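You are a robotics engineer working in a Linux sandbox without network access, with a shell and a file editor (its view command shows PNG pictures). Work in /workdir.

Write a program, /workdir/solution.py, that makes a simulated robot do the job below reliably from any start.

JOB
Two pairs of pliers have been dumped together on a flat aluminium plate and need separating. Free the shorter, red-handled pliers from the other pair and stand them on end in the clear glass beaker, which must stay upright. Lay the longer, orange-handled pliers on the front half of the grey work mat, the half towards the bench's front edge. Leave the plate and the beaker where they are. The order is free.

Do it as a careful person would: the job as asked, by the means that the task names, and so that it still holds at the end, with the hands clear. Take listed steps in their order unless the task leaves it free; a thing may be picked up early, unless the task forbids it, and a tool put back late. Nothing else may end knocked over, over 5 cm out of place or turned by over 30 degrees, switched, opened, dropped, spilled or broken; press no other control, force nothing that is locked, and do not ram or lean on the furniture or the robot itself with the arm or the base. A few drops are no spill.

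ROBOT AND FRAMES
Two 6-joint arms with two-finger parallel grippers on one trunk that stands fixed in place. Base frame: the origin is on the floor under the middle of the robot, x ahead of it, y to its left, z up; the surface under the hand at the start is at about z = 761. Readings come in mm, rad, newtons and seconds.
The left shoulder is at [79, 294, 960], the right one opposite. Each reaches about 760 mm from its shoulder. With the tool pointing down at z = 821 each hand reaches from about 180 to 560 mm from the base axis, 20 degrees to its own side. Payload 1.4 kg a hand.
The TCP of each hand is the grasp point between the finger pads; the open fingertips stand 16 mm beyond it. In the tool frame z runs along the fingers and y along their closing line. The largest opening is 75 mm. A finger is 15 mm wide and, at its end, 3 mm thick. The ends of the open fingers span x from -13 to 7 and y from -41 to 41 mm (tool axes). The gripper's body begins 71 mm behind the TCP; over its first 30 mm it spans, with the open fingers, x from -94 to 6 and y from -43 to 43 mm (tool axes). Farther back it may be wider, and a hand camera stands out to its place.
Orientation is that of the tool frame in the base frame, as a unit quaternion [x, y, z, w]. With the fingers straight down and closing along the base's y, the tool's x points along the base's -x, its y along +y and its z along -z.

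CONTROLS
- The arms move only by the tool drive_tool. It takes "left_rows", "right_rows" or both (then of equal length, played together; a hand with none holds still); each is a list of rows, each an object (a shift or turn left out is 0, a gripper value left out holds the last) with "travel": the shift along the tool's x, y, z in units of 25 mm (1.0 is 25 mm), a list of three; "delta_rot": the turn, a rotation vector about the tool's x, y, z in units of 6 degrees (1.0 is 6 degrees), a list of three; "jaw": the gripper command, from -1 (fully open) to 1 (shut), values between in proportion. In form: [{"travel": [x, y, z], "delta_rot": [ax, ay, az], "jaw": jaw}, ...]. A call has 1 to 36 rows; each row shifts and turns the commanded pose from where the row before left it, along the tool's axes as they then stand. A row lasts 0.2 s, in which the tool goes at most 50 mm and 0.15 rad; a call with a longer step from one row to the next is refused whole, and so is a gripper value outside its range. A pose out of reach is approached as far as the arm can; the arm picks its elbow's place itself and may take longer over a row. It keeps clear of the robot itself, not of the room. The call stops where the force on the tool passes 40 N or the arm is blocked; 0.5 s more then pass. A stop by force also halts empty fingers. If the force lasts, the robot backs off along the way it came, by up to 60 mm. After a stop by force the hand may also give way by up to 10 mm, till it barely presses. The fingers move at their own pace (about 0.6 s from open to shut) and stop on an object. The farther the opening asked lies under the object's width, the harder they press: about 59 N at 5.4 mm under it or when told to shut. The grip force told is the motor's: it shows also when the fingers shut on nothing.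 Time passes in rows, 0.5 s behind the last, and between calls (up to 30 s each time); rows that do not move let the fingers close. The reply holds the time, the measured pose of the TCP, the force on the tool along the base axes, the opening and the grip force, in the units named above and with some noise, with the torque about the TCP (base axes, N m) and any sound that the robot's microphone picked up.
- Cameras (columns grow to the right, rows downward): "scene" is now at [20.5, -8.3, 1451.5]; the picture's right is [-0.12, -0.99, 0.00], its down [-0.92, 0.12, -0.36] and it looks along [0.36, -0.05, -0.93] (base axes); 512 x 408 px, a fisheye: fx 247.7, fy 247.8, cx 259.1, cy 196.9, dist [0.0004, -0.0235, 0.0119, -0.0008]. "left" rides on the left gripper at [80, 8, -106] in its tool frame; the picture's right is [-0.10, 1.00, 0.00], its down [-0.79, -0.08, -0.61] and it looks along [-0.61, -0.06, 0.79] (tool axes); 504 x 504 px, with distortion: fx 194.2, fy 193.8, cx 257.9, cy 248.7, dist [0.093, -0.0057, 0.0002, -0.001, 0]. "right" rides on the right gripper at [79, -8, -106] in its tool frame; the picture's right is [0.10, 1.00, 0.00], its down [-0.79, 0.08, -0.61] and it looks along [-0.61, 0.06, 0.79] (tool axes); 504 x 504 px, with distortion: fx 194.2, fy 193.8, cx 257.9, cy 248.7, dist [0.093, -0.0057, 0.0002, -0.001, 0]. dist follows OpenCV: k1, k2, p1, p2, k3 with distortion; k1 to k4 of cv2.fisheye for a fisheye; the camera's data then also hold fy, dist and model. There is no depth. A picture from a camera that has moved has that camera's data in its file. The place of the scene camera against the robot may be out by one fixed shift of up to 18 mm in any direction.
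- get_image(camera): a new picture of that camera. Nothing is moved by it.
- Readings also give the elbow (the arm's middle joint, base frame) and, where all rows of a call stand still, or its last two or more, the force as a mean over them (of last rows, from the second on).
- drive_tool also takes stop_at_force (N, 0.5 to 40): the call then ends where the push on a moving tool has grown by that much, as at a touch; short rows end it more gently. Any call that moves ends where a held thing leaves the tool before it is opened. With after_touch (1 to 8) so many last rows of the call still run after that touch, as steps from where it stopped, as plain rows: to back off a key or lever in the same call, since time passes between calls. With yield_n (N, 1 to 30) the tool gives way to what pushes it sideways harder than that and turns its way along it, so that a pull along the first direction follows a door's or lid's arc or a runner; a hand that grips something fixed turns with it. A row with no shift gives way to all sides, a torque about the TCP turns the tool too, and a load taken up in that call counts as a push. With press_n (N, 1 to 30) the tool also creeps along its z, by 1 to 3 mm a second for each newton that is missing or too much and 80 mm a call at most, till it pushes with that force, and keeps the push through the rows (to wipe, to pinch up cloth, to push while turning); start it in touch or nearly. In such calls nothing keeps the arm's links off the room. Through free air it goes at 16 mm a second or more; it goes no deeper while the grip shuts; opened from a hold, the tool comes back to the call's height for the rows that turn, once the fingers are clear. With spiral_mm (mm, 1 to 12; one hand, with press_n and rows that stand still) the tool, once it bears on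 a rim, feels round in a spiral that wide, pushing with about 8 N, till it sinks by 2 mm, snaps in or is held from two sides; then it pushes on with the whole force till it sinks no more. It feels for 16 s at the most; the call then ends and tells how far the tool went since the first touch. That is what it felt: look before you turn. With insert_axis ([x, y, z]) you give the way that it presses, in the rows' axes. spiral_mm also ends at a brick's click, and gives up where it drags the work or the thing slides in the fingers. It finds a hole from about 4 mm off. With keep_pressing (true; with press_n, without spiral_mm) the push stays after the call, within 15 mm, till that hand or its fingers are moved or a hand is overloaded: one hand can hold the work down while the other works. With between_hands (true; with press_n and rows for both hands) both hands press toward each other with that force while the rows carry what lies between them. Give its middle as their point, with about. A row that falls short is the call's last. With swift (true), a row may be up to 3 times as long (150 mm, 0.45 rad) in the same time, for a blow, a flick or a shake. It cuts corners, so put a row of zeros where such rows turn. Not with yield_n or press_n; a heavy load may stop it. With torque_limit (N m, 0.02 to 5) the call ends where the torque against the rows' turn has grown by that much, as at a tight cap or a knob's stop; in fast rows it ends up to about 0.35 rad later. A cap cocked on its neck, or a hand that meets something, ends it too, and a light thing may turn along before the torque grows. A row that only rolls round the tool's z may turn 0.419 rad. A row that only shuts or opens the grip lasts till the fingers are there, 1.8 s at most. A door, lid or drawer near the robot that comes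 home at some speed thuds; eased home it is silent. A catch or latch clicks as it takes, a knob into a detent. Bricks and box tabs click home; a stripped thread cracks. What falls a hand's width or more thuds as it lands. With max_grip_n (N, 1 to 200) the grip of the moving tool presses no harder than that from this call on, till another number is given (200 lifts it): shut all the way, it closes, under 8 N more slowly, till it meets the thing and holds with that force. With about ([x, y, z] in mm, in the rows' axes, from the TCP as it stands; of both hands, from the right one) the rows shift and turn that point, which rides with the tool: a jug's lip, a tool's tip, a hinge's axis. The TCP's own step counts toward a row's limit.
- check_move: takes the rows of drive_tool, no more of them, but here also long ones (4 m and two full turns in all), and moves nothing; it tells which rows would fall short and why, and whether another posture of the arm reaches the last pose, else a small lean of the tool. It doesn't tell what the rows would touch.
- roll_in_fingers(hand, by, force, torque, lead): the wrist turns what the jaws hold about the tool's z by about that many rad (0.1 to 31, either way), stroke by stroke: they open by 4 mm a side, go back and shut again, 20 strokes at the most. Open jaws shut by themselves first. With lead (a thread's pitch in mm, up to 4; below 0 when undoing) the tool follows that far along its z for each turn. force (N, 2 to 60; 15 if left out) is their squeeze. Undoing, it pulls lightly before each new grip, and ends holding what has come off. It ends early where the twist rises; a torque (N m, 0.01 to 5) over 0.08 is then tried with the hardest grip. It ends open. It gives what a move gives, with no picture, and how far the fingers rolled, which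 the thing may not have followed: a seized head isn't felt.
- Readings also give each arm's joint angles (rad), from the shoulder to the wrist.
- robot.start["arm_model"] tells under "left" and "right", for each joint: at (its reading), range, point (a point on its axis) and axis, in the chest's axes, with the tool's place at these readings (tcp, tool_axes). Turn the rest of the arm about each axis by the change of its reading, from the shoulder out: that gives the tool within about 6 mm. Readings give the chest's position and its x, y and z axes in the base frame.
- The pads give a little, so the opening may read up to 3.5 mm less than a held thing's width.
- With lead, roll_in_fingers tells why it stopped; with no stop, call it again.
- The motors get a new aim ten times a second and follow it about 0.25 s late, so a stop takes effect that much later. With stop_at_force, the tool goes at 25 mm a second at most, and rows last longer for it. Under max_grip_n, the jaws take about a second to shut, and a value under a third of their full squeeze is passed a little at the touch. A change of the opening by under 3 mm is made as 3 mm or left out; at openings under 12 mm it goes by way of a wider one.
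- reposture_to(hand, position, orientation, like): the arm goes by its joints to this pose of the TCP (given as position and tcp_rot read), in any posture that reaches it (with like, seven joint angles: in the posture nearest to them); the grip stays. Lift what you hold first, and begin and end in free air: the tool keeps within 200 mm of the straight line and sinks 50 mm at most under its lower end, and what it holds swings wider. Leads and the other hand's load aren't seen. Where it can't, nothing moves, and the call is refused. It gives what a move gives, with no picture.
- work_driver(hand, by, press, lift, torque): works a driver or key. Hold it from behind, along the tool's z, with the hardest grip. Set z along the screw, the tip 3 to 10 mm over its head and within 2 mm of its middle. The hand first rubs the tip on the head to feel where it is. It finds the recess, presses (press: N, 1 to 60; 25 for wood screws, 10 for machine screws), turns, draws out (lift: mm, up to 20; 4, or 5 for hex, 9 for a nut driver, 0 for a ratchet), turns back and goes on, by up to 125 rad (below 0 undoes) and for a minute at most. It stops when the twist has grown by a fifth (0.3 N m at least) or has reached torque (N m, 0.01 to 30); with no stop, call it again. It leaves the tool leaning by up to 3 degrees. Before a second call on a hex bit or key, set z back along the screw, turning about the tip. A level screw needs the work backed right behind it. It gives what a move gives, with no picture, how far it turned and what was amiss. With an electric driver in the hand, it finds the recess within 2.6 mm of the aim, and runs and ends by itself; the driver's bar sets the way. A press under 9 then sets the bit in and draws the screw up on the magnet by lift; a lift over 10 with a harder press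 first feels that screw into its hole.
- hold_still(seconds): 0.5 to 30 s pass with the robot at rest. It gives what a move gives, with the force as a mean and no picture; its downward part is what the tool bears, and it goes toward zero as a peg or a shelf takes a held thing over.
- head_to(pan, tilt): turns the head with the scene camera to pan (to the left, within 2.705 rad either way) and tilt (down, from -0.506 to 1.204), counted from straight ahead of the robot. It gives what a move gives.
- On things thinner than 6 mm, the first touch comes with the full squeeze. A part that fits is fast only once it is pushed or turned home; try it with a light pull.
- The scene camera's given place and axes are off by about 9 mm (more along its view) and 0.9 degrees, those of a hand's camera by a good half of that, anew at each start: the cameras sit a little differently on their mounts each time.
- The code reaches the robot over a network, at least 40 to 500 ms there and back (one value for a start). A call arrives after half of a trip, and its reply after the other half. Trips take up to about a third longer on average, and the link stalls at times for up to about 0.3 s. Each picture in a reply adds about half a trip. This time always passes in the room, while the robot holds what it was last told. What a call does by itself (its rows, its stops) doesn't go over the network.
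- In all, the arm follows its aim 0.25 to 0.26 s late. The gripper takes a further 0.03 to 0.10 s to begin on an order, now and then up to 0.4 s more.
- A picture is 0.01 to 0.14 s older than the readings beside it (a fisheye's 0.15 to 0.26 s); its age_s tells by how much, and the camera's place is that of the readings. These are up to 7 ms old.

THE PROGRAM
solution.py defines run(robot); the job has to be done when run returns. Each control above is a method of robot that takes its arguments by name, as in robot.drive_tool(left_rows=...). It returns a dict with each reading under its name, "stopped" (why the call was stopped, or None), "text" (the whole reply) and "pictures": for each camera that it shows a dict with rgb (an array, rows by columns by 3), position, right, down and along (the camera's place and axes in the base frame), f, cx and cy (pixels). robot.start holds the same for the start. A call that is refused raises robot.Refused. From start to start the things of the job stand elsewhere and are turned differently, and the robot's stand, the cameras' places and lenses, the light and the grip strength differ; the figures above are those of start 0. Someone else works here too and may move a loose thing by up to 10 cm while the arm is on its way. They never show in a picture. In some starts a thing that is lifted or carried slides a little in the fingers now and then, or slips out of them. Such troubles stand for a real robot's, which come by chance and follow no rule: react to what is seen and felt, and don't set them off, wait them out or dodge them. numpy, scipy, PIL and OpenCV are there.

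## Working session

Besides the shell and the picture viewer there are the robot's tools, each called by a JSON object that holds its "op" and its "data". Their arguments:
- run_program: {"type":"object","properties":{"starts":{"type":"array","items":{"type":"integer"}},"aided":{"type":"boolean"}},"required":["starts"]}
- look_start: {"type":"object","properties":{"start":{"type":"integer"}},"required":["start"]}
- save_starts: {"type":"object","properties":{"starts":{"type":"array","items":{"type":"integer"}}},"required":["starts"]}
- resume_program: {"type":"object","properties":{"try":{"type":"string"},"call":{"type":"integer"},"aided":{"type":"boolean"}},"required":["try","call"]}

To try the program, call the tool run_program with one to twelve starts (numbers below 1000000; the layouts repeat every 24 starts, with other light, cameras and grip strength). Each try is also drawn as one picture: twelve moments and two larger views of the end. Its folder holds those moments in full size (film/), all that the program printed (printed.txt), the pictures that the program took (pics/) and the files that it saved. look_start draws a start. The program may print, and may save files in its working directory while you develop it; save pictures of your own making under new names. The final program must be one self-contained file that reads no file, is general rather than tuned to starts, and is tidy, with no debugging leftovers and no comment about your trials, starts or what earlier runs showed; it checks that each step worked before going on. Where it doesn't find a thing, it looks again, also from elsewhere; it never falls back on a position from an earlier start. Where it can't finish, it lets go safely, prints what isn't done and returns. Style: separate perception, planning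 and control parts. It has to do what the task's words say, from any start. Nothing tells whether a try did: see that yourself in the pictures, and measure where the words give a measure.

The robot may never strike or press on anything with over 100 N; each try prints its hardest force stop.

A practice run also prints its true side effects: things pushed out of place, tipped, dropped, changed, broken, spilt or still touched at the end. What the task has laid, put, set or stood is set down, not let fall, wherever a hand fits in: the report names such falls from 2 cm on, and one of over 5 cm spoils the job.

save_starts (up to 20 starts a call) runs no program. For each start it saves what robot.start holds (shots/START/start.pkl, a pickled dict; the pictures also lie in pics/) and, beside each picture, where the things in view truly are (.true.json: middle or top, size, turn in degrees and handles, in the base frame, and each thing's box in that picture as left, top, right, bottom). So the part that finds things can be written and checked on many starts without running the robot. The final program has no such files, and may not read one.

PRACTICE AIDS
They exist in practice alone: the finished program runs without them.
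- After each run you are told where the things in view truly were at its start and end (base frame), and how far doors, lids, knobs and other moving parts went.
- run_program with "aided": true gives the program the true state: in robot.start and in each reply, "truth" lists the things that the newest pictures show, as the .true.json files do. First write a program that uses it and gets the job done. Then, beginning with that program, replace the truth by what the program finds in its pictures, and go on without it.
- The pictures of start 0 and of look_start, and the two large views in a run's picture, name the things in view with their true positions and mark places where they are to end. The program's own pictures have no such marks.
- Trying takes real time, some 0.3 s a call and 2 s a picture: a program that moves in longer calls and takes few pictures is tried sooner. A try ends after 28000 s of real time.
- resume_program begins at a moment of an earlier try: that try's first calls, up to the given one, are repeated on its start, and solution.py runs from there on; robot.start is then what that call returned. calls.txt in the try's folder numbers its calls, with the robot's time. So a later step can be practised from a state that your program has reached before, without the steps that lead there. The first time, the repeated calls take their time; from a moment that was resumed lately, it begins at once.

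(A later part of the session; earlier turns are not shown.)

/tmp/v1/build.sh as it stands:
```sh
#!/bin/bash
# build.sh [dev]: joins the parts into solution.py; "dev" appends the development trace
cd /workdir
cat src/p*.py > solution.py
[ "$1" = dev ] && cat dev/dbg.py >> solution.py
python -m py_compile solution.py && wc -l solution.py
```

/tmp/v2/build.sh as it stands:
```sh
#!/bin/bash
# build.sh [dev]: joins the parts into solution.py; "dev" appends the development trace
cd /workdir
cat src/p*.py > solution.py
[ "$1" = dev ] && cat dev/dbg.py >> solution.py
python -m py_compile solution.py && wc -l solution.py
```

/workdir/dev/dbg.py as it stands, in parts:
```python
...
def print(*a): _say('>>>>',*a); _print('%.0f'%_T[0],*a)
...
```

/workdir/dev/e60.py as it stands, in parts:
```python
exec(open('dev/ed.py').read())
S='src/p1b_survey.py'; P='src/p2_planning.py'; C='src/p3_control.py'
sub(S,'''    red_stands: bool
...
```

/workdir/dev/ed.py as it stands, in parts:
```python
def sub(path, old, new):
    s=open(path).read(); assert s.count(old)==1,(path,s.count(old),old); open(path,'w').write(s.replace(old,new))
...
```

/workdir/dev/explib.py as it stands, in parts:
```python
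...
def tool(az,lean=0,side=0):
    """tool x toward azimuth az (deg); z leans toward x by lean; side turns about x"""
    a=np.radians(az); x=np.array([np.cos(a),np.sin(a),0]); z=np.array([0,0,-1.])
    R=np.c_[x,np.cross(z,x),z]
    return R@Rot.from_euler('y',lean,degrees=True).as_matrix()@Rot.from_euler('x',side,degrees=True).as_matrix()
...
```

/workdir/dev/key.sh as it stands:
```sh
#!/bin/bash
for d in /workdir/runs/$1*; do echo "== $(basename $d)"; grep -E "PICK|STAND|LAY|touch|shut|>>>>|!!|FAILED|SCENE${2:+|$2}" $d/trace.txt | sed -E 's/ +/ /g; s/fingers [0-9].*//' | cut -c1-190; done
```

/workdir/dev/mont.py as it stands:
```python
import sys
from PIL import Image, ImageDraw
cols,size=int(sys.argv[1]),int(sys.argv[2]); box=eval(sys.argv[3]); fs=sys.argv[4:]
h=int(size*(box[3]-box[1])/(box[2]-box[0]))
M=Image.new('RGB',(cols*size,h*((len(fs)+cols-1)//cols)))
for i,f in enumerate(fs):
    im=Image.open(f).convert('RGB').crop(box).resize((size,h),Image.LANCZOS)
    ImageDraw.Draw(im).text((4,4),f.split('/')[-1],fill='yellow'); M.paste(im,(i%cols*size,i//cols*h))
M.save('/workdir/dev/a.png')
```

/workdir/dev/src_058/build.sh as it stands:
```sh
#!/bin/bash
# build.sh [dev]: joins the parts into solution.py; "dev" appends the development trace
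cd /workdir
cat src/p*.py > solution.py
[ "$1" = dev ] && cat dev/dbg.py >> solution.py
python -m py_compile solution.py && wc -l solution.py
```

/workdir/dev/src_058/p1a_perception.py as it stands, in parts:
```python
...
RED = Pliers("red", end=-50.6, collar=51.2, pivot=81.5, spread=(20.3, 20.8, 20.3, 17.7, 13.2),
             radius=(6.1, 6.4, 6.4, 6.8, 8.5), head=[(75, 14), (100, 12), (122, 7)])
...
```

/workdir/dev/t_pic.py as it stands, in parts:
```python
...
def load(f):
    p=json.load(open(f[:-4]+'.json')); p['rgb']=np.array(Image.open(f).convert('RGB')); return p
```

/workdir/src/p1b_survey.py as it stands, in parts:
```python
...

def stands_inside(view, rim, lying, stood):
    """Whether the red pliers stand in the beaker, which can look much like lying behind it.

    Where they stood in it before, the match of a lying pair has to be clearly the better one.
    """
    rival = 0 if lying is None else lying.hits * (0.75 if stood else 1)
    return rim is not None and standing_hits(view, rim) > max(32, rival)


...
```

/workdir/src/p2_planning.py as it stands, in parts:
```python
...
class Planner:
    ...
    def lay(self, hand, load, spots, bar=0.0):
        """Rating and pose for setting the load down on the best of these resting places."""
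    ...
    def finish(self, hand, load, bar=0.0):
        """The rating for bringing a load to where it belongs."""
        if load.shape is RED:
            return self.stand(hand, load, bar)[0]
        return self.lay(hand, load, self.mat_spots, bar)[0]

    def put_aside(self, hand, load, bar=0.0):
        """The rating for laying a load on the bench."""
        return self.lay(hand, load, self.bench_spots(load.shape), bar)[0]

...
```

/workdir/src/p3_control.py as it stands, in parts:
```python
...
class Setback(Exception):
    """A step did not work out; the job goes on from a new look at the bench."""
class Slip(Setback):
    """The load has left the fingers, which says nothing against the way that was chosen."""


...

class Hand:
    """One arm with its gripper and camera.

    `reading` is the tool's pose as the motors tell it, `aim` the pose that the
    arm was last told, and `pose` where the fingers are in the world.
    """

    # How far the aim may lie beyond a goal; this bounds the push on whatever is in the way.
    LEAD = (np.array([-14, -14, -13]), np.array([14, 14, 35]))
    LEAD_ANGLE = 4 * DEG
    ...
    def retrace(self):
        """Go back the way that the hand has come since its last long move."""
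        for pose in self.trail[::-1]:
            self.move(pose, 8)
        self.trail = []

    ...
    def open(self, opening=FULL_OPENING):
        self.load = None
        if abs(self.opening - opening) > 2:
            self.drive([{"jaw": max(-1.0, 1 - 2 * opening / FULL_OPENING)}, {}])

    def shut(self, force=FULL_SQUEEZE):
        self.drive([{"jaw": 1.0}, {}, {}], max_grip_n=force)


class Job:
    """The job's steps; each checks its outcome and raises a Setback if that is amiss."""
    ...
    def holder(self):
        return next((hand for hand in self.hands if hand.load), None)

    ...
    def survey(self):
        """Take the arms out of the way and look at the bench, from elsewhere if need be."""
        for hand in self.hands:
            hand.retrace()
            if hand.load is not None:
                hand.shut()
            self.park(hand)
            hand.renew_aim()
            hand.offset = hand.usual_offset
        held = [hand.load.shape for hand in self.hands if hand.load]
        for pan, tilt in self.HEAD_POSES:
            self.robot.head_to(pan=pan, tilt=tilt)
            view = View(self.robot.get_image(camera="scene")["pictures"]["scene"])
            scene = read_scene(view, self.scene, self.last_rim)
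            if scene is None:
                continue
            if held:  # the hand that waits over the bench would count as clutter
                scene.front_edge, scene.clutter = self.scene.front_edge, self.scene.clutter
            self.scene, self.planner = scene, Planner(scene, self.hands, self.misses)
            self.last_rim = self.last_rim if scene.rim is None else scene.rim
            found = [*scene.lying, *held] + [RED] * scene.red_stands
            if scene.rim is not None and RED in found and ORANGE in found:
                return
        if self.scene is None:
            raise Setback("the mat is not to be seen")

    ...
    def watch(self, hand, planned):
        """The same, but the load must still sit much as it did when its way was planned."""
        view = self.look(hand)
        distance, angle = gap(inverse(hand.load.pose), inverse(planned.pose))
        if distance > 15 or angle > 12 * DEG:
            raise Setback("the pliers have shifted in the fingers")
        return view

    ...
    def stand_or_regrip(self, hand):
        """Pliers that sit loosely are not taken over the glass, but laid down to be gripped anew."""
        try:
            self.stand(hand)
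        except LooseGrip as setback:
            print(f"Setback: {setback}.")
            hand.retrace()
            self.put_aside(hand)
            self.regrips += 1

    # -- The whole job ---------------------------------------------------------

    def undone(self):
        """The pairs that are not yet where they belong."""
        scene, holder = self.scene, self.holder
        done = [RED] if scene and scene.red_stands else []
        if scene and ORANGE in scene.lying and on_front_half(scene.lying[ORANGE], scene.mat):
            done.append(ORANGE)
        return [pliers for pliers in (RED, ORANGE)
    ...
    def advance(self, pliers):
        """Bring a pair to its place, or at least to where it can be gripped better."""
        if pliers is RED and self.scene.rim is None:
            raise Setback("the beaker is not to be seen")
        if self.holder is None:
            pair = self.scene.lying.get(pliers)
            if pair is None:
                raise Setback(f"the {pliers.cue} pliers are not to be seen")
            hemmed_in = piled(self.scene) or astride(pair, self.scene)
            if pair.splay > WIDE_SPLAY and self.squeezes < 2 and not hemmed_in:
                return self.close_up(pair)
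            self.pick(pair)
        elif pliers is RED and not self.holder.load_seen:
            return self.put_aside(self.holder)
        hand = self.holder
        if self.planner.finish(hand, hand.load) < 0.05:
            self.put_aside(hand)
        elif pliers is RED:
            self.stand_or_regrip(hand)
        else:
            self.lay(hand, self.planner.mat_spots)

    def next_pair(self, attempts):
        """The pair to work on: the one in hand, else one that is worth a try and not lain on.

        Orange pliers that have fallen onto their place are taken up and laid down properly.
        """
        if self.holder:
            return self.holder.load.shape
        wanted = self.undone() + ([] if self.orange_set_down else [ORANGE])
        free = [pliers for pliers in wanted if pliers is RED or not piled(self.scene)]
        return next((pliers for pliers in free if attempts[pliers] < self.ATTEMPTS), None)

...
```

{"op": "run_program", "data": {"starts": [79,83,87]}}

```text
start 79: the program ran to its end; ended at 273 s after 149 calls; force stops 0; side effects: pump pliers tipped; picture: runs/062_start79/film.png
truly, at the start (base frame, mm): pliers middle [320.0, 35.0, 789.0], turned -91.0 degrees; beaker top [271.0, -194.0, 765.0], turned -42.0 degrees; water pump pliers middle [320.0, 29.0, 777.0], turned -90.0 degrees; grey work mat top [530.0, 165.0, 762.0], turned -90.0 degrees; big fan flashlight cooling fan middle [487.0, 189.0, 940.0], turned to -0.0 degrees (shut 0.0, open 360.0); big fan flashlight button middle [490.0, 188.0, 910.0], slid to -0.0 (shut 0.0, open 1.0); lab beaker middle [270.0, -193.0, 808.0], turned -42.0 degrees; big fan flashlight middle [523.0, 178.0, 882.0], turned 73.0 degrees; aluminium cooling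 plate middle [320.0, 30.0, 765.0], turned -90.0 degrees; nail brush middle [460.0, -185.0, 778.0], turned -85.0 degrees; big fan flashlight tail cap middle [524.0, 178.0, 772.0], turned 73.0 degrees; solder spool middle [491.0, -296.0, 782.0], turned -60.0 degrees; cotton swab middle [495.0, -95.0, 764.0], turned -10.0 degrees; cotton swab middle [542.0, -194.0, 763.0], turned 4.0 degrees; cotton swab middle [546.0, -172.0, 763.0], turned -3.0 degrees; led board middle [550.0, -85.0, 764.0], turned -90.0 degrees
truly, at the end (base frame, mm): pliers middle [280.0, -184.0, 849.0], turned -134.0 degrees; beaker top [271.0, -194.0, 765.0], turned -42.0 degrees; water pump pliers middle [500.0, 55.0, 770.0], turned 108.0 degrees; grey work mat top [530.0, 165.0, 762.0], turned -90.0 degrees; lab beaker middle [270.0, -193.0, 808.0], turned -42.0 degrees; battery cell middle [482.0, 506.0, 799.0], turned -90.0 degrees; battery pack middle [520.0, 425.0, 816.0], turned 60.0 degrees; cell rack middle [465.0, 540.0, 776.0], turned -90.0 degrees; solder spool middle [491.0, -296.0, 782.0], turned -60.0 degrees; battery cell middle [482.0, 574.0, 799.0], turned -20.0 degrees; soldering iron cord middle [493.0, -500.0, 767.0]; big fan flashlight middle [523.0, 178.0, 882.0], turned 73.0 degrees; soldering iron middle [594.0, -380.0, 807.0], turned 0.0 degrees; nail brush middle [460.0, -185.0, 778.0], turned -85.0 degrees; charger lid middle [588.0, 580.0, 871.0], turned to -0.0 degrees (shut 0.0, open 105.0); alcohol bottle cap middle [475.0, -735.0, 894.0], turned -80.0 degrees
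truly, parts that move: big fan flashlight cooling fan turns from 0 (shut) to 360 (open) degrees: -0 at the start, -0 to -0 on the way, -0 at the end; big fan flashlight button slides from 0 (shut) to 1 (open) mm: -0 at the start, -0 to -0 on the way, -0 at the end; fine tweezers arm turns from 0 (shut) to 2 (open) degrees: -0 at the start, -0 to -0 on the way, -0 at the end; charger lid turns from 0 (shut) to 105 (open) degrees: -0 at the start, -0 to -0 on the way, -0 at the end; hot plate minus key slides from 0 (shut) to 2 (open) mm: -0 at the start, -0 to -0 on the way, -0 at the end
47 Setback: induced.
155 Setback: induced.
190 Setback: the orange pliers have slipped out of the fingers.
T 273

start 83: the program ran to its end; ended at 714 s after 363 calls; force stops 0; side effects: none; picture: runs/062_start83/film.png
truly, at the start (base frame, mm): pliers middle [420.0, 135.0, 789.0], turned -91.0 degrees; beaker top [446.0, -98.0, 765.0], turned -114.0 degrees; water pump pliers middle [420.0, 129.0, 777.0], turned -90.0 degrees; grey work mat top [630.0, 265.0, 762.0], turned -90.0 degrees; lab beaker middle [447.0, -96.0, 808.0], turned -114.0 degrees; aluminium cooling plate middle [420.0, 130.0, 765.0], turned -90.0 degrees; nail brush middle [560.0, -85.0, 778.0], turned -85.0 degrees; big fan flashlight button middle [590.0, 288.0, 910.0], slid to -0.0 (shut 0.0, open 1.0); big fan flashlight middle [623.0, 278.0, 882.0], turned 73.0 degrees; solder spool middle [591.0, -196.0, 782.0], turned -60.0 degrees; cotton swab middle [595.0, 5.0, 764.0], turned -10.0 degrees; cotton swab middle [642.0, -94.0, 763.0], turned 4.0 degrees; cotton swab middle [646.0, -72.0, 763.0], turned -3.0 degrees; led board middle [650.0, 15.0, 764.0], turned -90.0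 degrees; big fan flashlight tail cap middle [624.0, 278.0, 772.0], turned 73.0 degrees; fine tweezers arm middle [684.0, -4.0, 765.0], turned to -0.0 degrees (shut 0.0, open 2.0)
truly, at the end (base frame, mm): pliers middle [433.0, -105.0, 850.0], turned 21.0 degrees; beaker top [446.0, -98.0, 765.0], turned -114.0 degrees; water pump pliers middle [570.0, 161.0, 770.0], turned 93.0 degrees; grey work mat top [630.0, 265.0, 762.0], turned -90.0 degrees; big fan flashlight middle [623.0, 278.0, 882.0], turned 73.0 degrees; alcohol bottle cap middle [575.0, -635.0, 894.0], turned -80.0 degrees; aluminium cooling plate middle [421.0, 130.0, 765.0], turned -90.0 degrees; soldering iron cord middle [593.0, -400.0, 767.0]; lab beaker middle [447.0, -96.0, 808.0], turned -114.0 degrees; battery pack middle [620.0, 525.0, 816.0], turned 60.0 degrees; alcohol bottle middle [575.0, -635.0, 830.0], turned -80.0 degrees; battery cell middle [582.0, 606.0, 799.0], turned -90.0 degrees
truly, parts that move: big fan flashlight button slides from 0 (shut) to 1 (open) mm: -0 at the start, -0 to -0 on the way, -0 at the end; fine tweezers arm turns from 0 (shut) to 2 (open) degrees: -0 at the start, -0 to -0 on the way, -0 at the end; big fan flashlight cooling fan turns from 0 (shut) to 360 (open) degrees: -0 at the start, -0 to -0 on the way, -0 at the end; solder station heat dial turns from -120 (shut) to 120 (open) degrees: -120 at the start, -120 to -120 on the way, -120 at the end; solder station power switch turns from -12 (shut) to 12 (open) degrees: -12 at the start, -12 to -12 on the way, -12 at the end; fume fan rotor turns from 0 (shut) to 360 (open) degrees: 0 at the start, 0 to 0 on the way, 0 at the end; top drawer unit drawer slides from 0 (shut) to 455 (open) mm: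 0 at the start, 0 to 0 on the way, 0 at the end; charger lid turns from 0 (shut) to 105 (open) degrees: -0 at the start, -0 to -0 on the way, -0 at the end
56 Setback: induced.
87 Setback: the red pliers have come loose in the fingers.
92 Setback: the red pliers have slipped out of the fingers.
142 Setback: the fingers do not get round the red pliers.
205 Setback: the fingers do not get round the red pliers.
242 Setback: no hand has a useful grip on the red pliers.
324 Setback: the red pliers have slipped out of the fingers.
346 Setback: the red pliers are not where they were.
545 Setback: the orange pliers have slipped out of the fingers.
583 Setback: the orange pliers have slipped out of the fingers.
643 Setback: induced.
T 713

start 87: the program ran to its end; ended at 232 s after 145 calls; force stops 0; side effects: none; picture: runs/062_start87/film.png
truly, at the start (base frame, mm): pliers middle [370.0, 35.0, 789.0], turned -91.0 degrees; beaker top [353.0, -290.0, 765.0], turned -176.0 degrees; water pump pliers middle [370.0, 29.0, 777.0], turned -90.0 degrees; grey work mat top [580.0, 165.0, 762.0], turned -90.0 degrees; lab beaker middle [355.0, -290.0, 808.0], turned -176.0 degrees; nail brush middle [510.0, -185.0, 778.0], turned -85.0 degrees; aluminium cooling plate middle [370.0, 30.0, 765.0], turned -90.0 degrees; solder spool middle [541.0, -296.0, 782.0], turned -60.0 degrees; cotton swab middle [545.0, -95.0, 764.0], turned -10.0 degrees; big fan flashlight button middle [540.0, 188.0, 910.0], slid to -0.0 (shut 0.0, open 1.0); cotton swab middle [592.0, -194.0, 763.0], turned 4.0 degrees; cotton swab middle [596.0, -172.0, 763.0], turned -3.0 degrees; big fan flashlight middle [573.0, 178.0, 882.0], turned 73.0 degrees; led board middle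 [600.0, -85.0, 764.0], turned -90.0 degrees; soldering iron middle [644.0, -380.0, 807.0], turned 0.0 degrees; led board middle [640.0, -270.0, 762.0], turned -10.0 degrees
truly, at the end (base frame, mm): pliers middle [361.0, -277.0, 851.0], turned -76.0 degrees; water pump pliers middle [517.0, 142.0, 770.0], turned 93.0 degrees; grey work mat top [580.0, 165.0, 762.0], turned -90.0 degrees; lab beaker middle [355.0, -290.0, 808.0], turned -176.0 degrees; battery cell middle [532.0, 506.0, 799.0], turned -90.0 degrees; battery pack middle [570.0, 425.0, 816.0], turned 60.0 degrees; cell rack middle [515.0, 540.0, 776.0], turned -90.0 degrees; solder spool middle [541.0, -296.0, 782.0], turned -60.0 degrees; battery cell middle [532.0, 574.0, 799.0], turned -20.0 degrees; soldering iron cord middle [543.0, -500.0, 767.0]; big fan flashlight middle [573.0, 178.0, 882.0], turned 73.0 degrees; nail brush middle [510.0, -185.0, 778.0], turned -85.0 degrees; soldering iron middle [644.0, -380.0, 807.0], turned 0.0 degrees; charger lid middle [638.0, 580.0, 871.0], turned to -0.0 degrees (shut 0.0, open 105.0)
truly, parts that move: big fan flashlight button slides from 0 (shut) to 1 (open) mm: -0 at the start, -0 to -0 on the way, -0 at the end; fine tweezers arm turns from 0 (shut) to 2 (open) degrees: -0 at the start, -0 to -0 on the way, -0 at the end; charger go key slides from 0 (shut) to 2 (open) mm: -0 at the start, -0 to -0 on the way, -0 at the end; big fan flashlight cooling fan turns from 0 (shut) to 360 (open) degrees: -0 at the start, -0 to -0 on the way, -0 at the end; charger lid turns from 0 (shut) to 105 (open) degrees: -0 at the start, -0 to -0 on the way, -0 at the end
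47 Setback: induced.
165 Setback: induced.
T 232
```

```bash
cd /workdir; sed -n '/LAY/,$p' runs/062_start79/trace.txt | cut -c1-170 | sed -E 's/ +/ /g' | head -40; for r in 79 83 87; do ls runs/062_start$r/pics | grep scene.png | tr '\n' ' '; echo; done; grep -E "induced|SCENE" runs/062_start8[37]/trace.txt | cut -c1-200 | grep -A1 induced
```

```text
146.6 LAY 0.65 (array([505.2, 64.8, 775.7]), array([116., 0., -15.]))
155.2 sweep right 52.1 [441.7 81.5 855.2] lag [ -9. -3.4 -10.2] 2.3deg
155.2 #22 held 68/70 change [ 0.5 -0. -0.3] [ 0.7 0.4 -0.2] grip at [51.9 -0.3 12.1] splay 0.0
155.2 >>>> Setback: induced.
156.9 squeeze 52.1 fingers 2 [ 0.6 0.7 -9.6]
171.3 sweep right 50.6 [ 301.7 -399.7 917.5] lag [-0.8 -1. -1.3] 0.2deg
172.5 standing 88
172.5 #23 SCENE plate [317.7 27.6] rim [ 270.7 -195.8] stands True {}
172.5 LAY 0.63 (array([490.6, 54.9, 775.7]), array([108., 0., -15.]))
190.2 !! drive_tool stopped in row 31 (right hand): the held thing left the tool; the commanded pose is now the measured one | ['heard: thud, thud']
190.2 >>>> Setback: the orange pliers have slipped out of the fingers.
196.2 sweep right 0.0 [ 257.9 -409.5 1033.3] lag [ 1.7 1.3 -1.5] 0.4deg
197.3 standing 89
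197.3 #24 SCENE plate [317.4 28.1] rim [ 270.5 -195.2] stands True {'orange': [457, -11, 770, 126, 3, 94]}
197.3 PICK orange ['handles', 'finish'] ('0.73', 'right', 50, 1, 12, 0.0, 74)
212.2 sweep right 74.9 [425.4 43.3 887.9] lag [1.3 1.3 6.3] 1.1deg
212.2 #25 tie d [-3.5 1.3 -1.4] offset [ 1.4 -11.9 0.2] twist [ 1.7 -0.7 0.9]
212.2 #25 near 93/94 [456.2 -14.4 768.6] [124.5 -0.6 -0.2] splay 3.1
212.2 #25 propped FAILED 93/94 [455. -13.1 775.9] [124.7 -4.2 -0.9]
212.2 PICK orange ['handles', 'finish'] ('0.80', 'right', 50, 1, 12, 0.0, 75)
215.6 move to [428.4 26. 821.7] left [-1.5 0.7 -0.7] 0.8deg lag [-0.4 2.1 5.4]
215.6 #26 tie d [ 0.7 1.2 -0.6] offset [ 2.1 -10.6 -0.3] twist [ 2.4 -0.5 0.9]
215.6 #26 near 89/94 [456.4 -14.1 768.4] [124.5 -0.9 0.1] splay 3.1
215.6 #26 propped FAILED 82/94 [455. -12.7 774.4] [124.6 -3.9 0.2]
220.6 move to [428.7 26.3 798.9] left [ 0.2 -0.2 -0. ] 0.3deg lag [-1.4 0. -1.2]
220.6 #27 plate FAILED 25/38
220.6 #27 ground 46/67
220.6 #27 tie d [-0.2 4.5 0.7] offset [ 1.9 -6.1 0.4] twist [ 3.1 -1. 1. ]
220.6 #27 near 83/94 [456.4 -10.3 770.1] [124.4 -0.7 -0.1] splay 3.2
220.6 #27 propped FAILED 81/94 [455.1 -9.4 771.8] [124.3 -4. -5.8]
223.0 move to [428.7 30.1 789.4] left [ 0.8 0.7 -0.3] 0.2deg lag [-0.5 0.7 -1.4]
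223.0 #28 plate FAILED 24/36
223.0 #28 ground 42/62
223.0 #28 tie d [-0.7 2.5 0.3] offset [ 1.1 -3.7 0.7] twist [ 3.5 -1.3 1.1]
223.0 #28 near 67/86 [456.2 -7.8 769. ] [124.1 -1. 0.1] splay 3.3
223.0 #28 propped FAILED 66/85 [455.1 -6.9 777.2] [124.3 -1.7 -0.1]
225.2 move to [428.8 32.7 784.5] left [0.2 0.3 0.9] 0.4deg lag [-0.2 0.6 -0.9]
230.5 touch True F 2.8 tips z 765.0 lag [ 1. 2.3 11.1]
232.0 shut 53.3 fingers 2 [ 0.6 0.7 -9.6]
236.0 #29 held 34/54 change [ 0.4 -0.5 0. ] [ 1.1 0.4 -0. ] grip at [49.6 -0.3 13.8] splay 0.3
000_scene.png 005_scene.png 040_scene.png 080_scene.png 110_scene.png 115_scene.png 175_scene.png 
000_scene.png 005_scene.png 047_scene.png 056_scene.png 095_scene.png 133_scene.png 140_scene.png 174_scene.png 186_scene.png 227_scene.png 289_scene.png 316_scene.png 337_scene.png 373_scene.png 402_scene.png 
000_scene.png 005_scene.png 044_scene.png 083_scene.png 133_scene.png 170_scene.png 
runs/062_start83/trace.txt: 56.2 >>>> Setback: induced.
runs/062_start83/trace.txt: 72.7 #10 SCENE plate [407.8 126.1] rim [435.7 -99.6] stands False {'orange': [414, 167, 775, -91, 0, 94], 'red': [359, 494, 769, -103, 1, 75]}
--
runs/062_start83/trace.txt:642.8 >>>> Setback: induced.
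runs/062_start83/trace.txt:657.2 #68 SCENE plate [408.7 125.8] rim [ 436.  -100.1] stands True {'orange': [444, 538, 769, -95, 2, 68]}
--
runs/062_start87/trace.txt: 46.8 >>>> Setback: induced.
runs/062_start87/trace.txt: 60.9 #10 SCENE plate [394.9  29.5] rim [ 380.7 -290.5] stands False {'orange': [404, 69, 776, -92, 0, 94], 'red': [432, 498, 769, -104, 2, 74]}
--
runs/062_start87/trace.txt:165.0 >>>> Setback: induced.
runs/062_start87/trace.txt:179.2 #23 SCENE plate [396.   29.5] rim [ 380.7 -290.5] stands True {'orange': [431, 504, 769, -104, 1, 68]}
```

```bash
cd /workdir; python3 dev/mont.py 3 640 "(0,60,512,330)" runs/062_start79/pics/{040,110,175}_scene.png runs/062_start83/pics/{047,373}_scene.png runs/062_start87/pics/133_scene.png; sed -n '/56.2 >>>>/,/142/p' runs/062_start83/trace.txt | cut -c1-170 | sed -E 's/ +/ /g' | head -24; grep -A8 "60.9 #10" runs/062_start87/trace.txt | cut -c1-170
```

```text
 56.2 >>>> Setback: induced.
 59.7 move to [ 423.5 -14.5 1027.5] left [ 0.4 -0.3 0.1] 0.2deg lag [ -4.7 1.4 -21.7]
 61.1 squeeze 52.6 fingers 4 [-2.8 -1.2 1.3]
 71.3 sweep left 52.6 [310.9 409.7 912.4] lag [ 0. 0.1 -4.2] 0.6deg
 72.7 #10 SCENE plate [407.8 126.1] rim [435.7 -99.6] stands False {'orange': [414, 167, 775, -91, 0, 94], 'red': [359, 494, 769, -103, 1, 75]}
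 72.7 STAND 1.04 -82 dip 25
 86.8 sweep left 50.7 [ 434.8 -11.9 1027. ] lag [ -4.6 7.2 -11.8] 3.2deg
 86.8 >>>> Setback: the red pliers have come loose in the fingers.
 86.8 LAY 1.02 (array([315.5, 276.5, 769. ]), array([-120., 0., 0.]))
 91.9 !! drive_tool stopped in row 13 (left hand): the held thing left the tool; the commanded pose is now the measured one | []
 91.9 >>>> Setback: the red pliers have slipped out of the fingers.
 97.1 sweep left 0.0 [ 257.9 409.9 1034.1] lag [ 1.7 -0.9 -0.7] 0.7deg
 98.5 #11 SCENE plate [408. 125.9] rim [436.3 -99.6] stands False {'orange': [414, 167, 775, -91, 0, 94], 'red': [439, 4, 778, 141, 1, 84]}
 98.5 PICK red ['handles', 'finish'] None
 98.5 PICK red ['handles', 'put_aside'] ('0.90', 'right', 4, -1, 12, 1.0, 75)
 98.5 PICK red ['joint', 'put_aside'] None
 98.5 PICK red ['head', 'put_aside'] ('0.50', 'right', 96, -1, -9, 0.0, 37)
115.3 sweep right 75.0 [451.4 5.4 891.2] lag [ 1.8 -3. 3.4] 1.0deg
115.3 #12 tie d [-0.3 -3.5 -3.7] offset [-14.7 -6. -2.7] twist [ 0.7 -1.1 3.2]
115.3 #12 near 94/94 [436.1 3.4 776.1] [142.5 -4.8 -20.2] splay -0.3
 60.9 #10 SCENE plate [394.9  29.5] rim [ 380.7 -290.5] stands False {'orange': [404, 69, 776, -92, 0, 94], 'red': [432, 498, 769, -104, 2, 74]}
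 60.9 STAND 1.00 -60 dip 31
 75.3   sweep left 54.0 [ 322.4 -214.9 1023.2] lag [ -1.   10.1 -14.7] 3.7deg
 76.5   move to [ 351.6 -237.6 1016.4] left [ 0.4 -0.6  3. ] 0.4deg lag [ -0.6   9.4 -11.8]
 76.5   #11 held 66/65 change [ 0.  -0.2  0. ] [-0.4  0.  -0. ] grip at [ 3.1 -1.  10. ] splay -0.0
 76.5   #11 rim 40/42 [-14.7  -1.7  15.7] [-0.   0.3 -3.7]
 76.5   #11 tie d [ 14.   -8.  -12.6] offset [34.7 -7.7 -9.1] twist [-0.9  3.3  1.6]
 79.3   move to [ 356.6 -246.7  995.2] left [ 0.5 -2.2 -0. ] 0.2deg lag [  1.3   3.6 -27.1]
 79.3   #12 held 63/65 change [ 0.1 -0.1 -0.1] [-0.3 -0.2 -0. ] grip at [ 3.  -0.9 10.1] splay -0.0
```

View /workdir/dev/a.png

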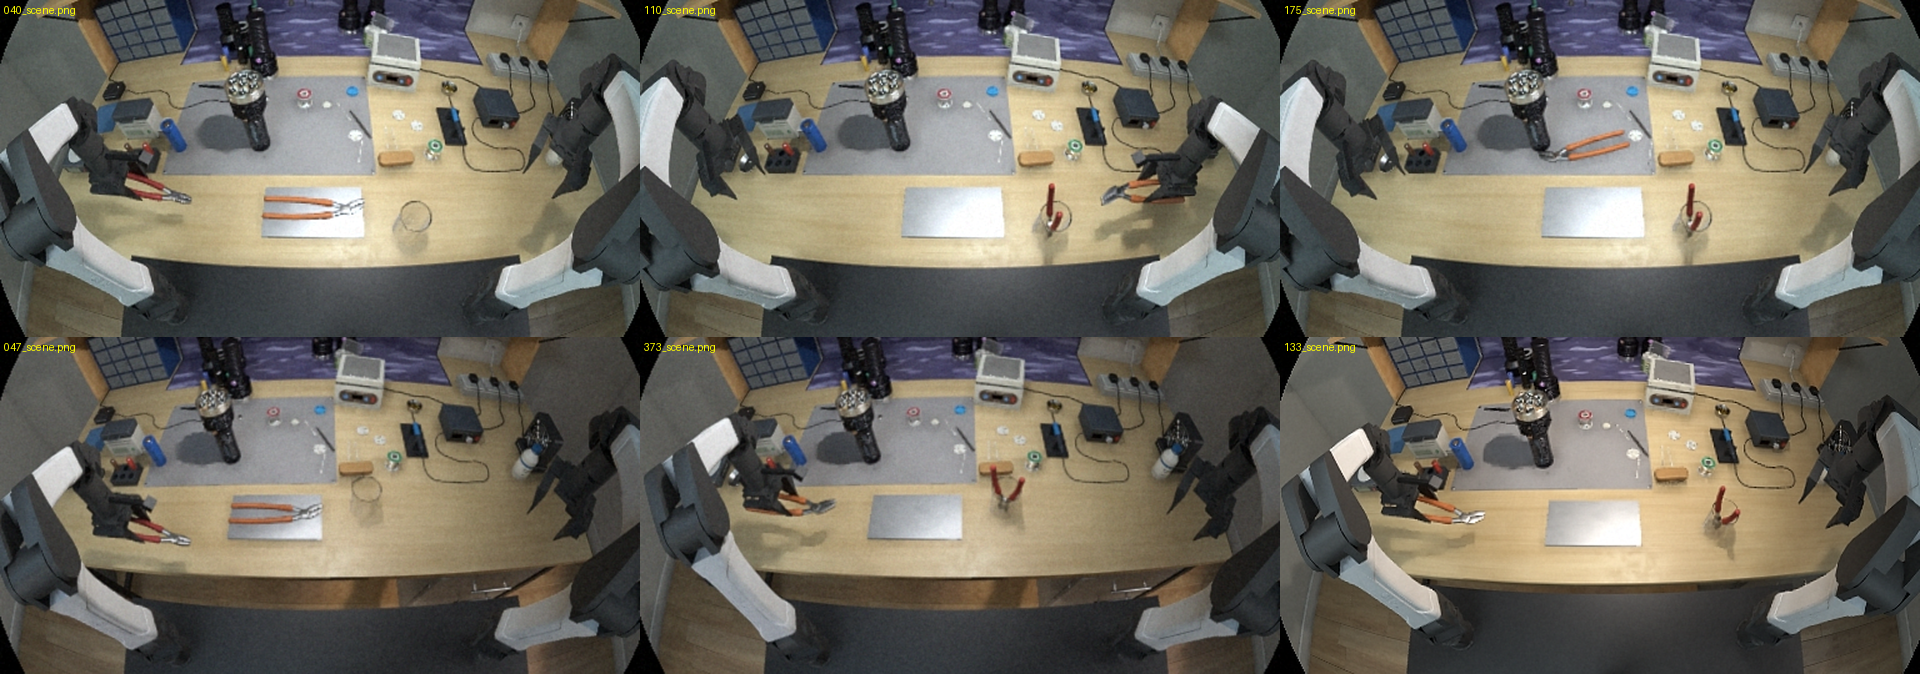

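```bash
cd /workdir; for f in runs/04[56]_*/printed.txt runs/05[58]_*/printed.txt; do grep -h Setback $f | sort -u; done | sort | uniq -c | sort -rn; echo; cat runs/04[56]_*/printed.txt runs/05[58]_*/printed.txt | sort | uniq -c | sort -rn; sed -n '/98.5 #11/,/346/p' runs/062_start83/trace.txt | grep -E "PICK|>>>>|SCENE|touch|shut|LAY|STAND" | cut -c1-150 | sed -E 's/ +/ /g; s/fingers [0-9].*//' | grep -v None
```

```text
     13 Setback: the red pliers have slipped out of the fingers.
     11 Setback: the orange pliers are not where they were.
      9 Setback: the orange pliers have slipped out of the fingers.
      5 Setback: the pliers have shifted in the fingers.
      4 Setback: the red pliers are not where they were.
      4 Setback: the fingers do not get round the red pliers.
      3 Setback: the red pliers have come loose in the fingers.
      2 Setback: the hand is held up on its way.
      2 Setback: the fingers do not get round the orange pliers.
      2 Setback: the fingers did not shut on the red pliers alone.
      2 Setback: the beaker is not where it was.
      2 Setback: no hand has a useful grip on the red pliers.
      1 Setback: the red pliers are not to be seen.
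      1 Setback: the pliers are held up above the surface.
      1 Setback: the beaker is not to be seen.
      1 Setback: no hand has a useful grip on the orange pliers.

     29 Setback: the red pliers have slipped out of the fingers.
     24 Setback: the beaker is not to be seen.
     23 Setback: the red pliers are not to be seen.
     19 Setback: the orange pliers are not where they were.
     18 Setback: no hand has a useful grip on the red pliers.
     17 Setback: the orange pliers have slipped out of the fingers.
     16 Setback: no hand has a useful grip on the orange pliers.
     11 Setback: the beaker is not where it was.
      9 Setback: the fingers did not shut on the red pliers alone.
      8 Setback: the fingers do not get round the red pliers.
      7 Setback: the pliers have shifted in the fingers.
      4 Setback: the red pliers have come loose in the fingers.
      4 Setback: the red pliers are not where they were.
      3 Setback: the hand is held up on its way.
      3 Not done: the red pliers do not stand in the beaker.
      2 Setback: the fingers do not get round the orange pliers.
      1 Setback: the pliers are held up above the surface.
      1 Not done: the orange pliers do not lie on the mat's front half.
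 98.5 #11 SCENE plate [408. 125.9] rim [436.3 -99.6] stands False {'orange': [414, 167, 775, -91, 0, 94], 'red': [439, 4, 778, 141, 1, 84]}
 98.5 PICK red ['handles', 'put_aside'] ('0.90', 'right', 4, -1, 12, 1.0, 75)
 98.5 PICK red ['head', 'put_aside'] ('0.50', 'right', 96, -1, -9, 0.0, 37)
115.3 PICK red ['handles', 'put_aside'] ('0.60', 'right', -6, -1, 25, 0.5, 75)
115.3 PICK red ['joint', 'put_aside'] ('0.41', 'right', 81, -1, 5, -3.5, 37)
115.3 PICK red ['head', 'put_aside'] ('0.44', 'right', 96, -1, -5, -3.9, 46)
142.0 >>>> Setback: the fingers do not get round the red pliers.
162.7 #16 SCENE plate [407.9 125.8] rim [436. -99.9] stands False {'orange': [414, 167, 775, -91, 0, 94], 'red': [439, 4, 778, 141, 1, 89]}
162.7 PICK red ['handles', 'put_aside'] ('0.40', 'right', 12, -1, 0, -0.5, 75)
162.7 PICK red ['head', 'put_aside'] ('0.37', 'right', 96, -1, -8, -0.0, 40)
179.4 PICK red ['handles', 'put_aside'] ('0.38', 'right', 4, -1, 12, 2.0, 75)
179.4 PICK red ['joint', 'put_aside'] ('0.37', 'right', 81, -1, 5, -9.6, 57)
179.4 PICK red ['head', 'put_aside'] ('0.43', 'right', 95, -1, 5, -3.4, 41)
205.2 >>>> Setback: the fingers do not get round the red pliers.
226.3 #21 SCENE plate [407.7 125.3] rim [ 435.7 -100. ] stands False {'orange': [413, 167, 776, -91, 0, 94], 'red': [439, 4, 778, 141, 1, 86]}
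226.3 PICK red ['handles', 'put_aside'] ('0.30', 'left', 12, 1, -22, 0.0, 75)
226.3 PICK red ['joint', 'put_aside'] ('0.41', 'right', 82, -1, 27, 0.0, 43)
226.3 PICK red ['head', 'put_aside'] ('0.55', 'right', 96, -1, 2, 0.0, 36)
242.1 >>>> Setback: no hand has a useful grip on the red pliers.
250.9 #23 SCENE plate [407.9 124.5] rim [ 435.6 -100.5] stands False {'orange': [414, 165, 775, -91, 0, 94], 'red': [440, 3, 778, 141, 1, 87]}
250.9 PICK red ['handles', 'put_aside'] ('0.30', 'right', 12, 1, -22, 0.0, 75)
250.9 PICK red ['joint', 'put_aside'] ('0.44', 'right', 82, -1, 27, -0.0, 42)
250.9 PICK red ['head', 'put_aside'] ('0.58', 'right', 96, -1, 2, -0.0, 39)
265.0 PICK red ['handles', 'put_aside'] ('0.11', 'right', 12, -1, 12, 0.5, 75)
265.0 PICK red ['joint', 'put_aside'] ('0.60', 'right', 82, -1, 29, -4.9, 37)
265.0 PICK red ['head', 'put_aside'] ('0.90', 'right', 96, -1, 17, -4.3, 46)
279.4 PICK red ['handles', 'put_aside'] ('0.11', 'right', 12, -1, 12, 2.0, 75)
279.4 PICK red ['joint', 'put_aside'] ('0.60', 'right', 82, -1, 29, -5.3, 48)
279.4 PICK red ['head', 'put_aside'] ('0.57', 'right', 96, -1, 17, -4.9, 54)
300.2 shut 24.1 
304.6 LAY 1.02 (array([ 389.4, -331.6, 769. ]), array([-105., 0., 0.]))
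323.9 >>>> Setback: the red pliers have slipped out of the fingers.
330.8 #31 SCENE plate [407.7 125.5] rim [ 435.6 -100.1] stands False {'orange': [414, 166, 775, -91, 0, 94], 'red': [386, -308, 769, -104, 9, 94]}
330.8 PICK red ['handles'] ('0.30', 'right', 46, 1, -10, 0.0, 75)
330.8 PICK red ['head'] ('0.90', 'right', 96, -1, 24, 0.0, 60)
341.5 PICK red ['handles'] ('0.30', 'right', 46, 1, -10, 0.0, 75)
341.5 PICK red ['head'] ('0.90', 'right', 96, -1, 26, -0.0, 60)
```

```bash
cd /workdir; for f in $(grep -l shifted runs/04[56]_*/printed.txt runs/05[58]_*/printed.txt); do echo "$f: $(sed 's/Setback: the //; s/ pliers//; s/ out of the fingers//; s/ in the fingers//' $f | uniq -c | tr -s ' ' | tr '\n' ';' | cut -c1-400)"; done; grep -B3 -A3 "have shifted" runs/0[2-6]*/trace.txt | grep -E "held|shifted" | cut -c1-170 | sed -E 's/ +/ /g' | head -40
```

```text
runs/046_start113/printed.txt:  1 red have slipped.; 1 red are not where they were.; 1 red have slipped.; 2 pliers have shifted.; 2 red have slipped.; 2 fingers do not get round the red.; 16 Setback: no hand has a useful grip on the red.; 1 Not done: the red do not stand in the beaker.;
runs/055_start123/printed.txt:  1 red have come loose.; 1 pliers have shifted.; 1 red have come loose.;
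runs/055_start124/printed.txt:  1 red have slipped.; 1 fingers do not get round the red.; 1 red have slipped.; 5 fingers did not shut on the red alone.; 1 red have slipped.; 1 fingers do not get round the red.; 2 fingers did not shut on the red alone.; 1 pliers have shifted.; 1 hand is held up on its way.; 1 pliers have shifted.; 2 Setback: no hand has a useful grip on the red.; 2 orange have slipped.;
runs/058_start133/printed.txt:  1 red have slipped.; 1 pliers have shifted.; 1 red are not where they were.;
runs/058_start140/printed.txt:  1 red have come loose.; 1 pliers have shifted.; 1 red have slipped.; 1 red are not where they were.;
runs/035_start30/trace.txt-198.1 #30 held 80/94 change [ 1.1 0.1 -7.5] [-0.3 -5. 0.1] grip at [97.6 -0.6 1.9] splay -0.9
runs/035_start30/trace.txt:198.1 >>>> Setback: the pliers have shifted in the fingers.
```

```bash
cd /workdir; python3 - <<'E'
exec(open('dev/ed.py').read())
S='src/p1b_survey.py'; P='src/p2_planning.py'; C='src/p3_control.py'
sub(S,'''def stands_inside(view, rim, lying, stood):''','''def without_hand(clutter, earlier, tool):
    """The clutter, but as it was earlier on the side where a hand now waits over the bench."""
    side = np.sign(tool[1, 3])
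    return np.vstack([clutter[side * clutter[:, 1] < 250], earlier[side * earlier[:, 1] >= 250]])


def stands_inside(view, rim, lying, stood):''')
sub(C,'''            if held:  # the hand that waits over the bench would count as clutter
                scene.front_edge, scene.clutter = self.scene.front_edge, self.scene.clutter
''','''            if self.holder:
                scene.clutter = without_hand(scene.clutter, self.scene.clutter, self.holder.pose)
''')
sub(C,'''class Hand:
''','''class Shift(Slip):
    """The load no longer sits as it did when its way was planned."""


class Hand:
''')
sub(C,'''            raise Setback("the pliers have shifted in the fingers")''','''            raise Shift("the pliers have shifted in the fingers")''')
sub(C,'''    # -- The whole job ---''','''    def deliver(self, hand):
        """Take the load to its place, or else aside; if it shifts, its way is planned anew."""
        for _ in range(3):
            try:
                if self.planner.finish(hand, hand.load) < 0.05:
                    return self.put_aside(hand)
                if hand.load.shape is RED:
                    return self.stand_or_regrip(hand)
                return self.lay(hand, self.planner.mat_spots)
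            except Shift as setback:
                print(f"Setback: {setback}.")
                hand.retrace()
                hand.shut()

    # -- The whole job ---''')
sub(C,'''        hand = self.holder
        if self.planner.finish(hand, hand.load) < 0.05:
            self.put_aside(hand)
        elif pliers is RED:
            self.stand_or_regrip(hand)
        else:
            self.lay(hand, self.planner.mat_spots)
''','''        self.deliver(self.holder)
''')
E
awk 'length>105' src/*.py; diff <(cat dev/src_058/p*.py) <(cat src/p*.py) | head -230
```

```text
495a496
>     front_edge: float
610,611c611,612
< def clutter_points(view, bare):
<     """Points that things standing on the bench may take up, judged by their silhouettes."""
---
> def map_bench(view, bare):
>     """The x of the bench's front edge, and points that things may take up by their silhouettes."""
627c628,634
<     return np.vstack(points)
---
>     return front_edge, np.vstack(points)
> 
> 
> def without_hand(clutter, earlier, tool):
>     """The clutter, but as it was earlier on the side where a hand now waits over the bench."""
>     side = np.sign(tool[1, 3])
>     return np.vstack([clutter[side * clutter[:, 1] < 250], earlier[side * earlier[:, 1] >= 250]])
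666c673
<     return Scene(mat, plate, rim, lying, red_stands, clutter_points(view, bare))
---
>     return Scene(mat, plate, rim, lying, red_stands, *map_bench(view, bare))
781a789
> INBOARD = 120.0      # how far behind the bench's front edge a load is best kept
971a980,989
> def overhang(load):
>     """How far the red pliers' tip stands out to the side of the hand's camera."""
>     return carry(load.pose, (RED.tip, 0, 0))[0]
> 
> 
> def stand_off(load):
>     """How much farther back a long overhang puts the hand, to keep the rim in its picture."""
>     return np.clip(1.5 * (overhang(load) - 105), 0, 45)
> 
> 
984c1002,1003
<     return at_beaker(mouth, load, (-50 - 15 * abs(side), 45 * side, 42), 37 * DEG)
---
>     back = 50 + 15 * abs(side) + stand_off(load) / 3
>     return at_beaker(mouth, load, (-back, 45 * side, 42), 37 * DEG)
989c1008,1009
<     return at_beaker(mouth, load, (-40 - 5 * abs(side), 22 * side, 22 + 5 * abs(side)), 30 * DEG)
---
>     back = 40 + 5 * abs(side) + stand_off(load)
>     return at_beaker(mouth, load, (-back, 22 * side, 22 + 5 * abs(side)), 30 * DEG)
992,993c1012,1013
< def park_pose(side):
<     """Where a hand is out of the scene camera's way."""
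---
> def park_pose(side, x=255, y=410, z=1035, yaw=225 * DEG):
>     """A pose with the fingers down, out on the hand's own side, clear of the scene camera's view."""
995c1015
<     return level_frame(255, sign * 410, 1035, sign * 225 * DEG) @ frame(turn=(np.pi, 0, 0))
---
>     return level_frame(x, sign * y, z, sign * yaw) @ frame(turn=(np.pi, 0, 0))
1046,1047c1066,1069
< def load_balls(load):
<     return np.column_stack([load.footprint, np.full(len(load.footprint), 6)])
---
> def loaded_balls(hand):
>     """The balls of a hand as it is now, with those of its load."""
>     points = np.empty((0, 3)) if hand.load is None else hand.load.footprint
>     return np.vstack([hand_balls(hand.opening), np.column_stack([points, np.full(len(points), 6)])])
1131a1154,1168
>     def parking(self, hand):
>         """Where a hand waits during a survey; a load stays low over the bench if there is room."""
>         for y in (410, 500) if hand.load else ():
>             low = park_pose(hand.side, self.scene.front_edge + INBOARD, y, 920, 270 * DEG)
>             if self.rate(hand, [low[None]], loaded_balls(hand), self.everything, [1], 0)[0] > 0.7:
>                 return low
>         return shifted(park_pose(hand.side), hand.offset)
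> 
>     def exposure(self, hand, paths):
>         """How far each path of joint angles takes the load up, and toward the bench's front edge."""
>         tools = hand.arm.forward(np.vstack(paths))[0]
>         middles = tools[:, :3] @ np.r_[hand.load.footprint.mean(0), 1] + hand.offset
>         x, _, z = middles.T.reshape(3, len(paths), -1)
>         return z.max(1) + 4 * np.maximum(self.scene.front_edge + INBOARD - x, 0).mean(1)
> 
1137,1140c1174
<         balls = hand_balls(hand.opening)
<         if hand.load is not None:
<             balls = np.vstack([balls, load_balls(hand.load)])
<         share = np.linspace(0, 1, 31)
---
>         balls, share = loaded_balls(hand), np.linspace(0, 1, 31)
1147a1182,1186
>         vias = np.clip(ends.mean(0) + scatter, arm.low + 0.1, arm.high - 0.1)
>         paths = np.clip([CubicSpline([0, 0.5, 1], [ends[0], via, ends[1]])(share) for via in vias],
>                         arm.low, arm.high)
>         if hand.load is not None:
>             paths = paths[np.argsort(100 * np.linalg.norm(scatter, axis=1) + self.exposure(hand, paths))]
1149,1150c1188
<         for via in np.clip(ends.mean(0) + scatter, arm.low + 0.1, arm.high - 0.1):
<             joints = np.clip(CubicSpline([0, 0.5, 1], [ends[0], via, ends[1]])(share), arm.low, arm.high)
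---
>         for joints in paths:
1168c1206,1207
<         ceiling = soft_cap(min((over_rim - 2) / 8, (upright_dip(load) - 0.1) / 0.2))
---
>         rim_shows = min(overhang(load), 135 - overhang(load))  # neither behind the fingers nor cut off
>         ceiling = soft_cap(min((over_rim - 2) / 8, (upright_dip(load) - 0.1) / 0.2, rim_shows / 10))
1212a1252
>             ratings = np.minimum(ratings, 0.3 + 0.7 * (poses[:, 0, 3] - self.scene.front_edge) / INBOARD)
1306a1347,1350
> class Shift(Slip):
>     """The load no longer sits as it did when its way was planned."""
> 
> 
1507a1552,1553
>             if self.holder:
>                 scene.clutter = without_hand(scene.clutter, self.scene.clutter, self.holder.pose)
1532c1578
<             raise Setback("the pliers have shifted in the fingers")
---
>             raise Shift("the pliers have shifted in the fingers")
1579c1625
<         goal = shifted(park_pose(hand.side), hand.offset)
---
>         goal = park_pose(hand.side) if self.planner is None else self.planner.parking(hand)
1779a1826,1839
>     def deliver(self, hand):
>         """Take the load to its place, or else aside; if it shifts, its way is planned anew."""
>         for _ in range(3):
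>             try:
>                 if self.planner.finish(hand, hand.load) < 0.05:
>                     return self.put_aside(hand)
>                 if hand.load.shape is RED:
>                     return self.stand_or_regrip(hand)
>                 return self.lay(hand, self.planner.mat_spots)
>             except Shift as setback:
>                 print(f"Setback: {setback}.")
>                 hand.retrace()
>                 hand.shut()
> 
1805,1811c1865
<         hand = self.holder
<         if self.planner.finish(hand, hand.load) < 0.05:
<             self.put_aside(hand)
<         elif pliers is RED:
<             self.stand_or_regrip(hand)
<         else:
<             self.lay(hand, self.planner.mat_spots)
---
>         self.deliver(self.holder)
```

```bash
cd /workdir; python3 - <<'E'
exec(open('dev/ed.py').read())
sub('src/p3_control.py','"""The load has left the fingers, which says nothing against the way that was chosen."""','"""The fingers have not kept their hold, which says nothing against the way that was chosen."""')
E
cat > dev/exp_shift.py <<'E'

_cnt={}; _w=Job.watch
def _watch(j,h,planned):
    v=_w(j,h,planned); c=h.load.shape.cue; _cnt[c]=_cnt.get(c,0)+1
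    if (c,_cnt[c]) in (('red',4),('orange',3)): raise Shift('induced shift')
    if (c,_cnt[c])==('orange',4): raise Setback('induced')
    return v
Job.watch=_watch
E
src/build.sh dev; cat dev/exp_shift.py >> solution.py
```

```text
2002 solution.py
```

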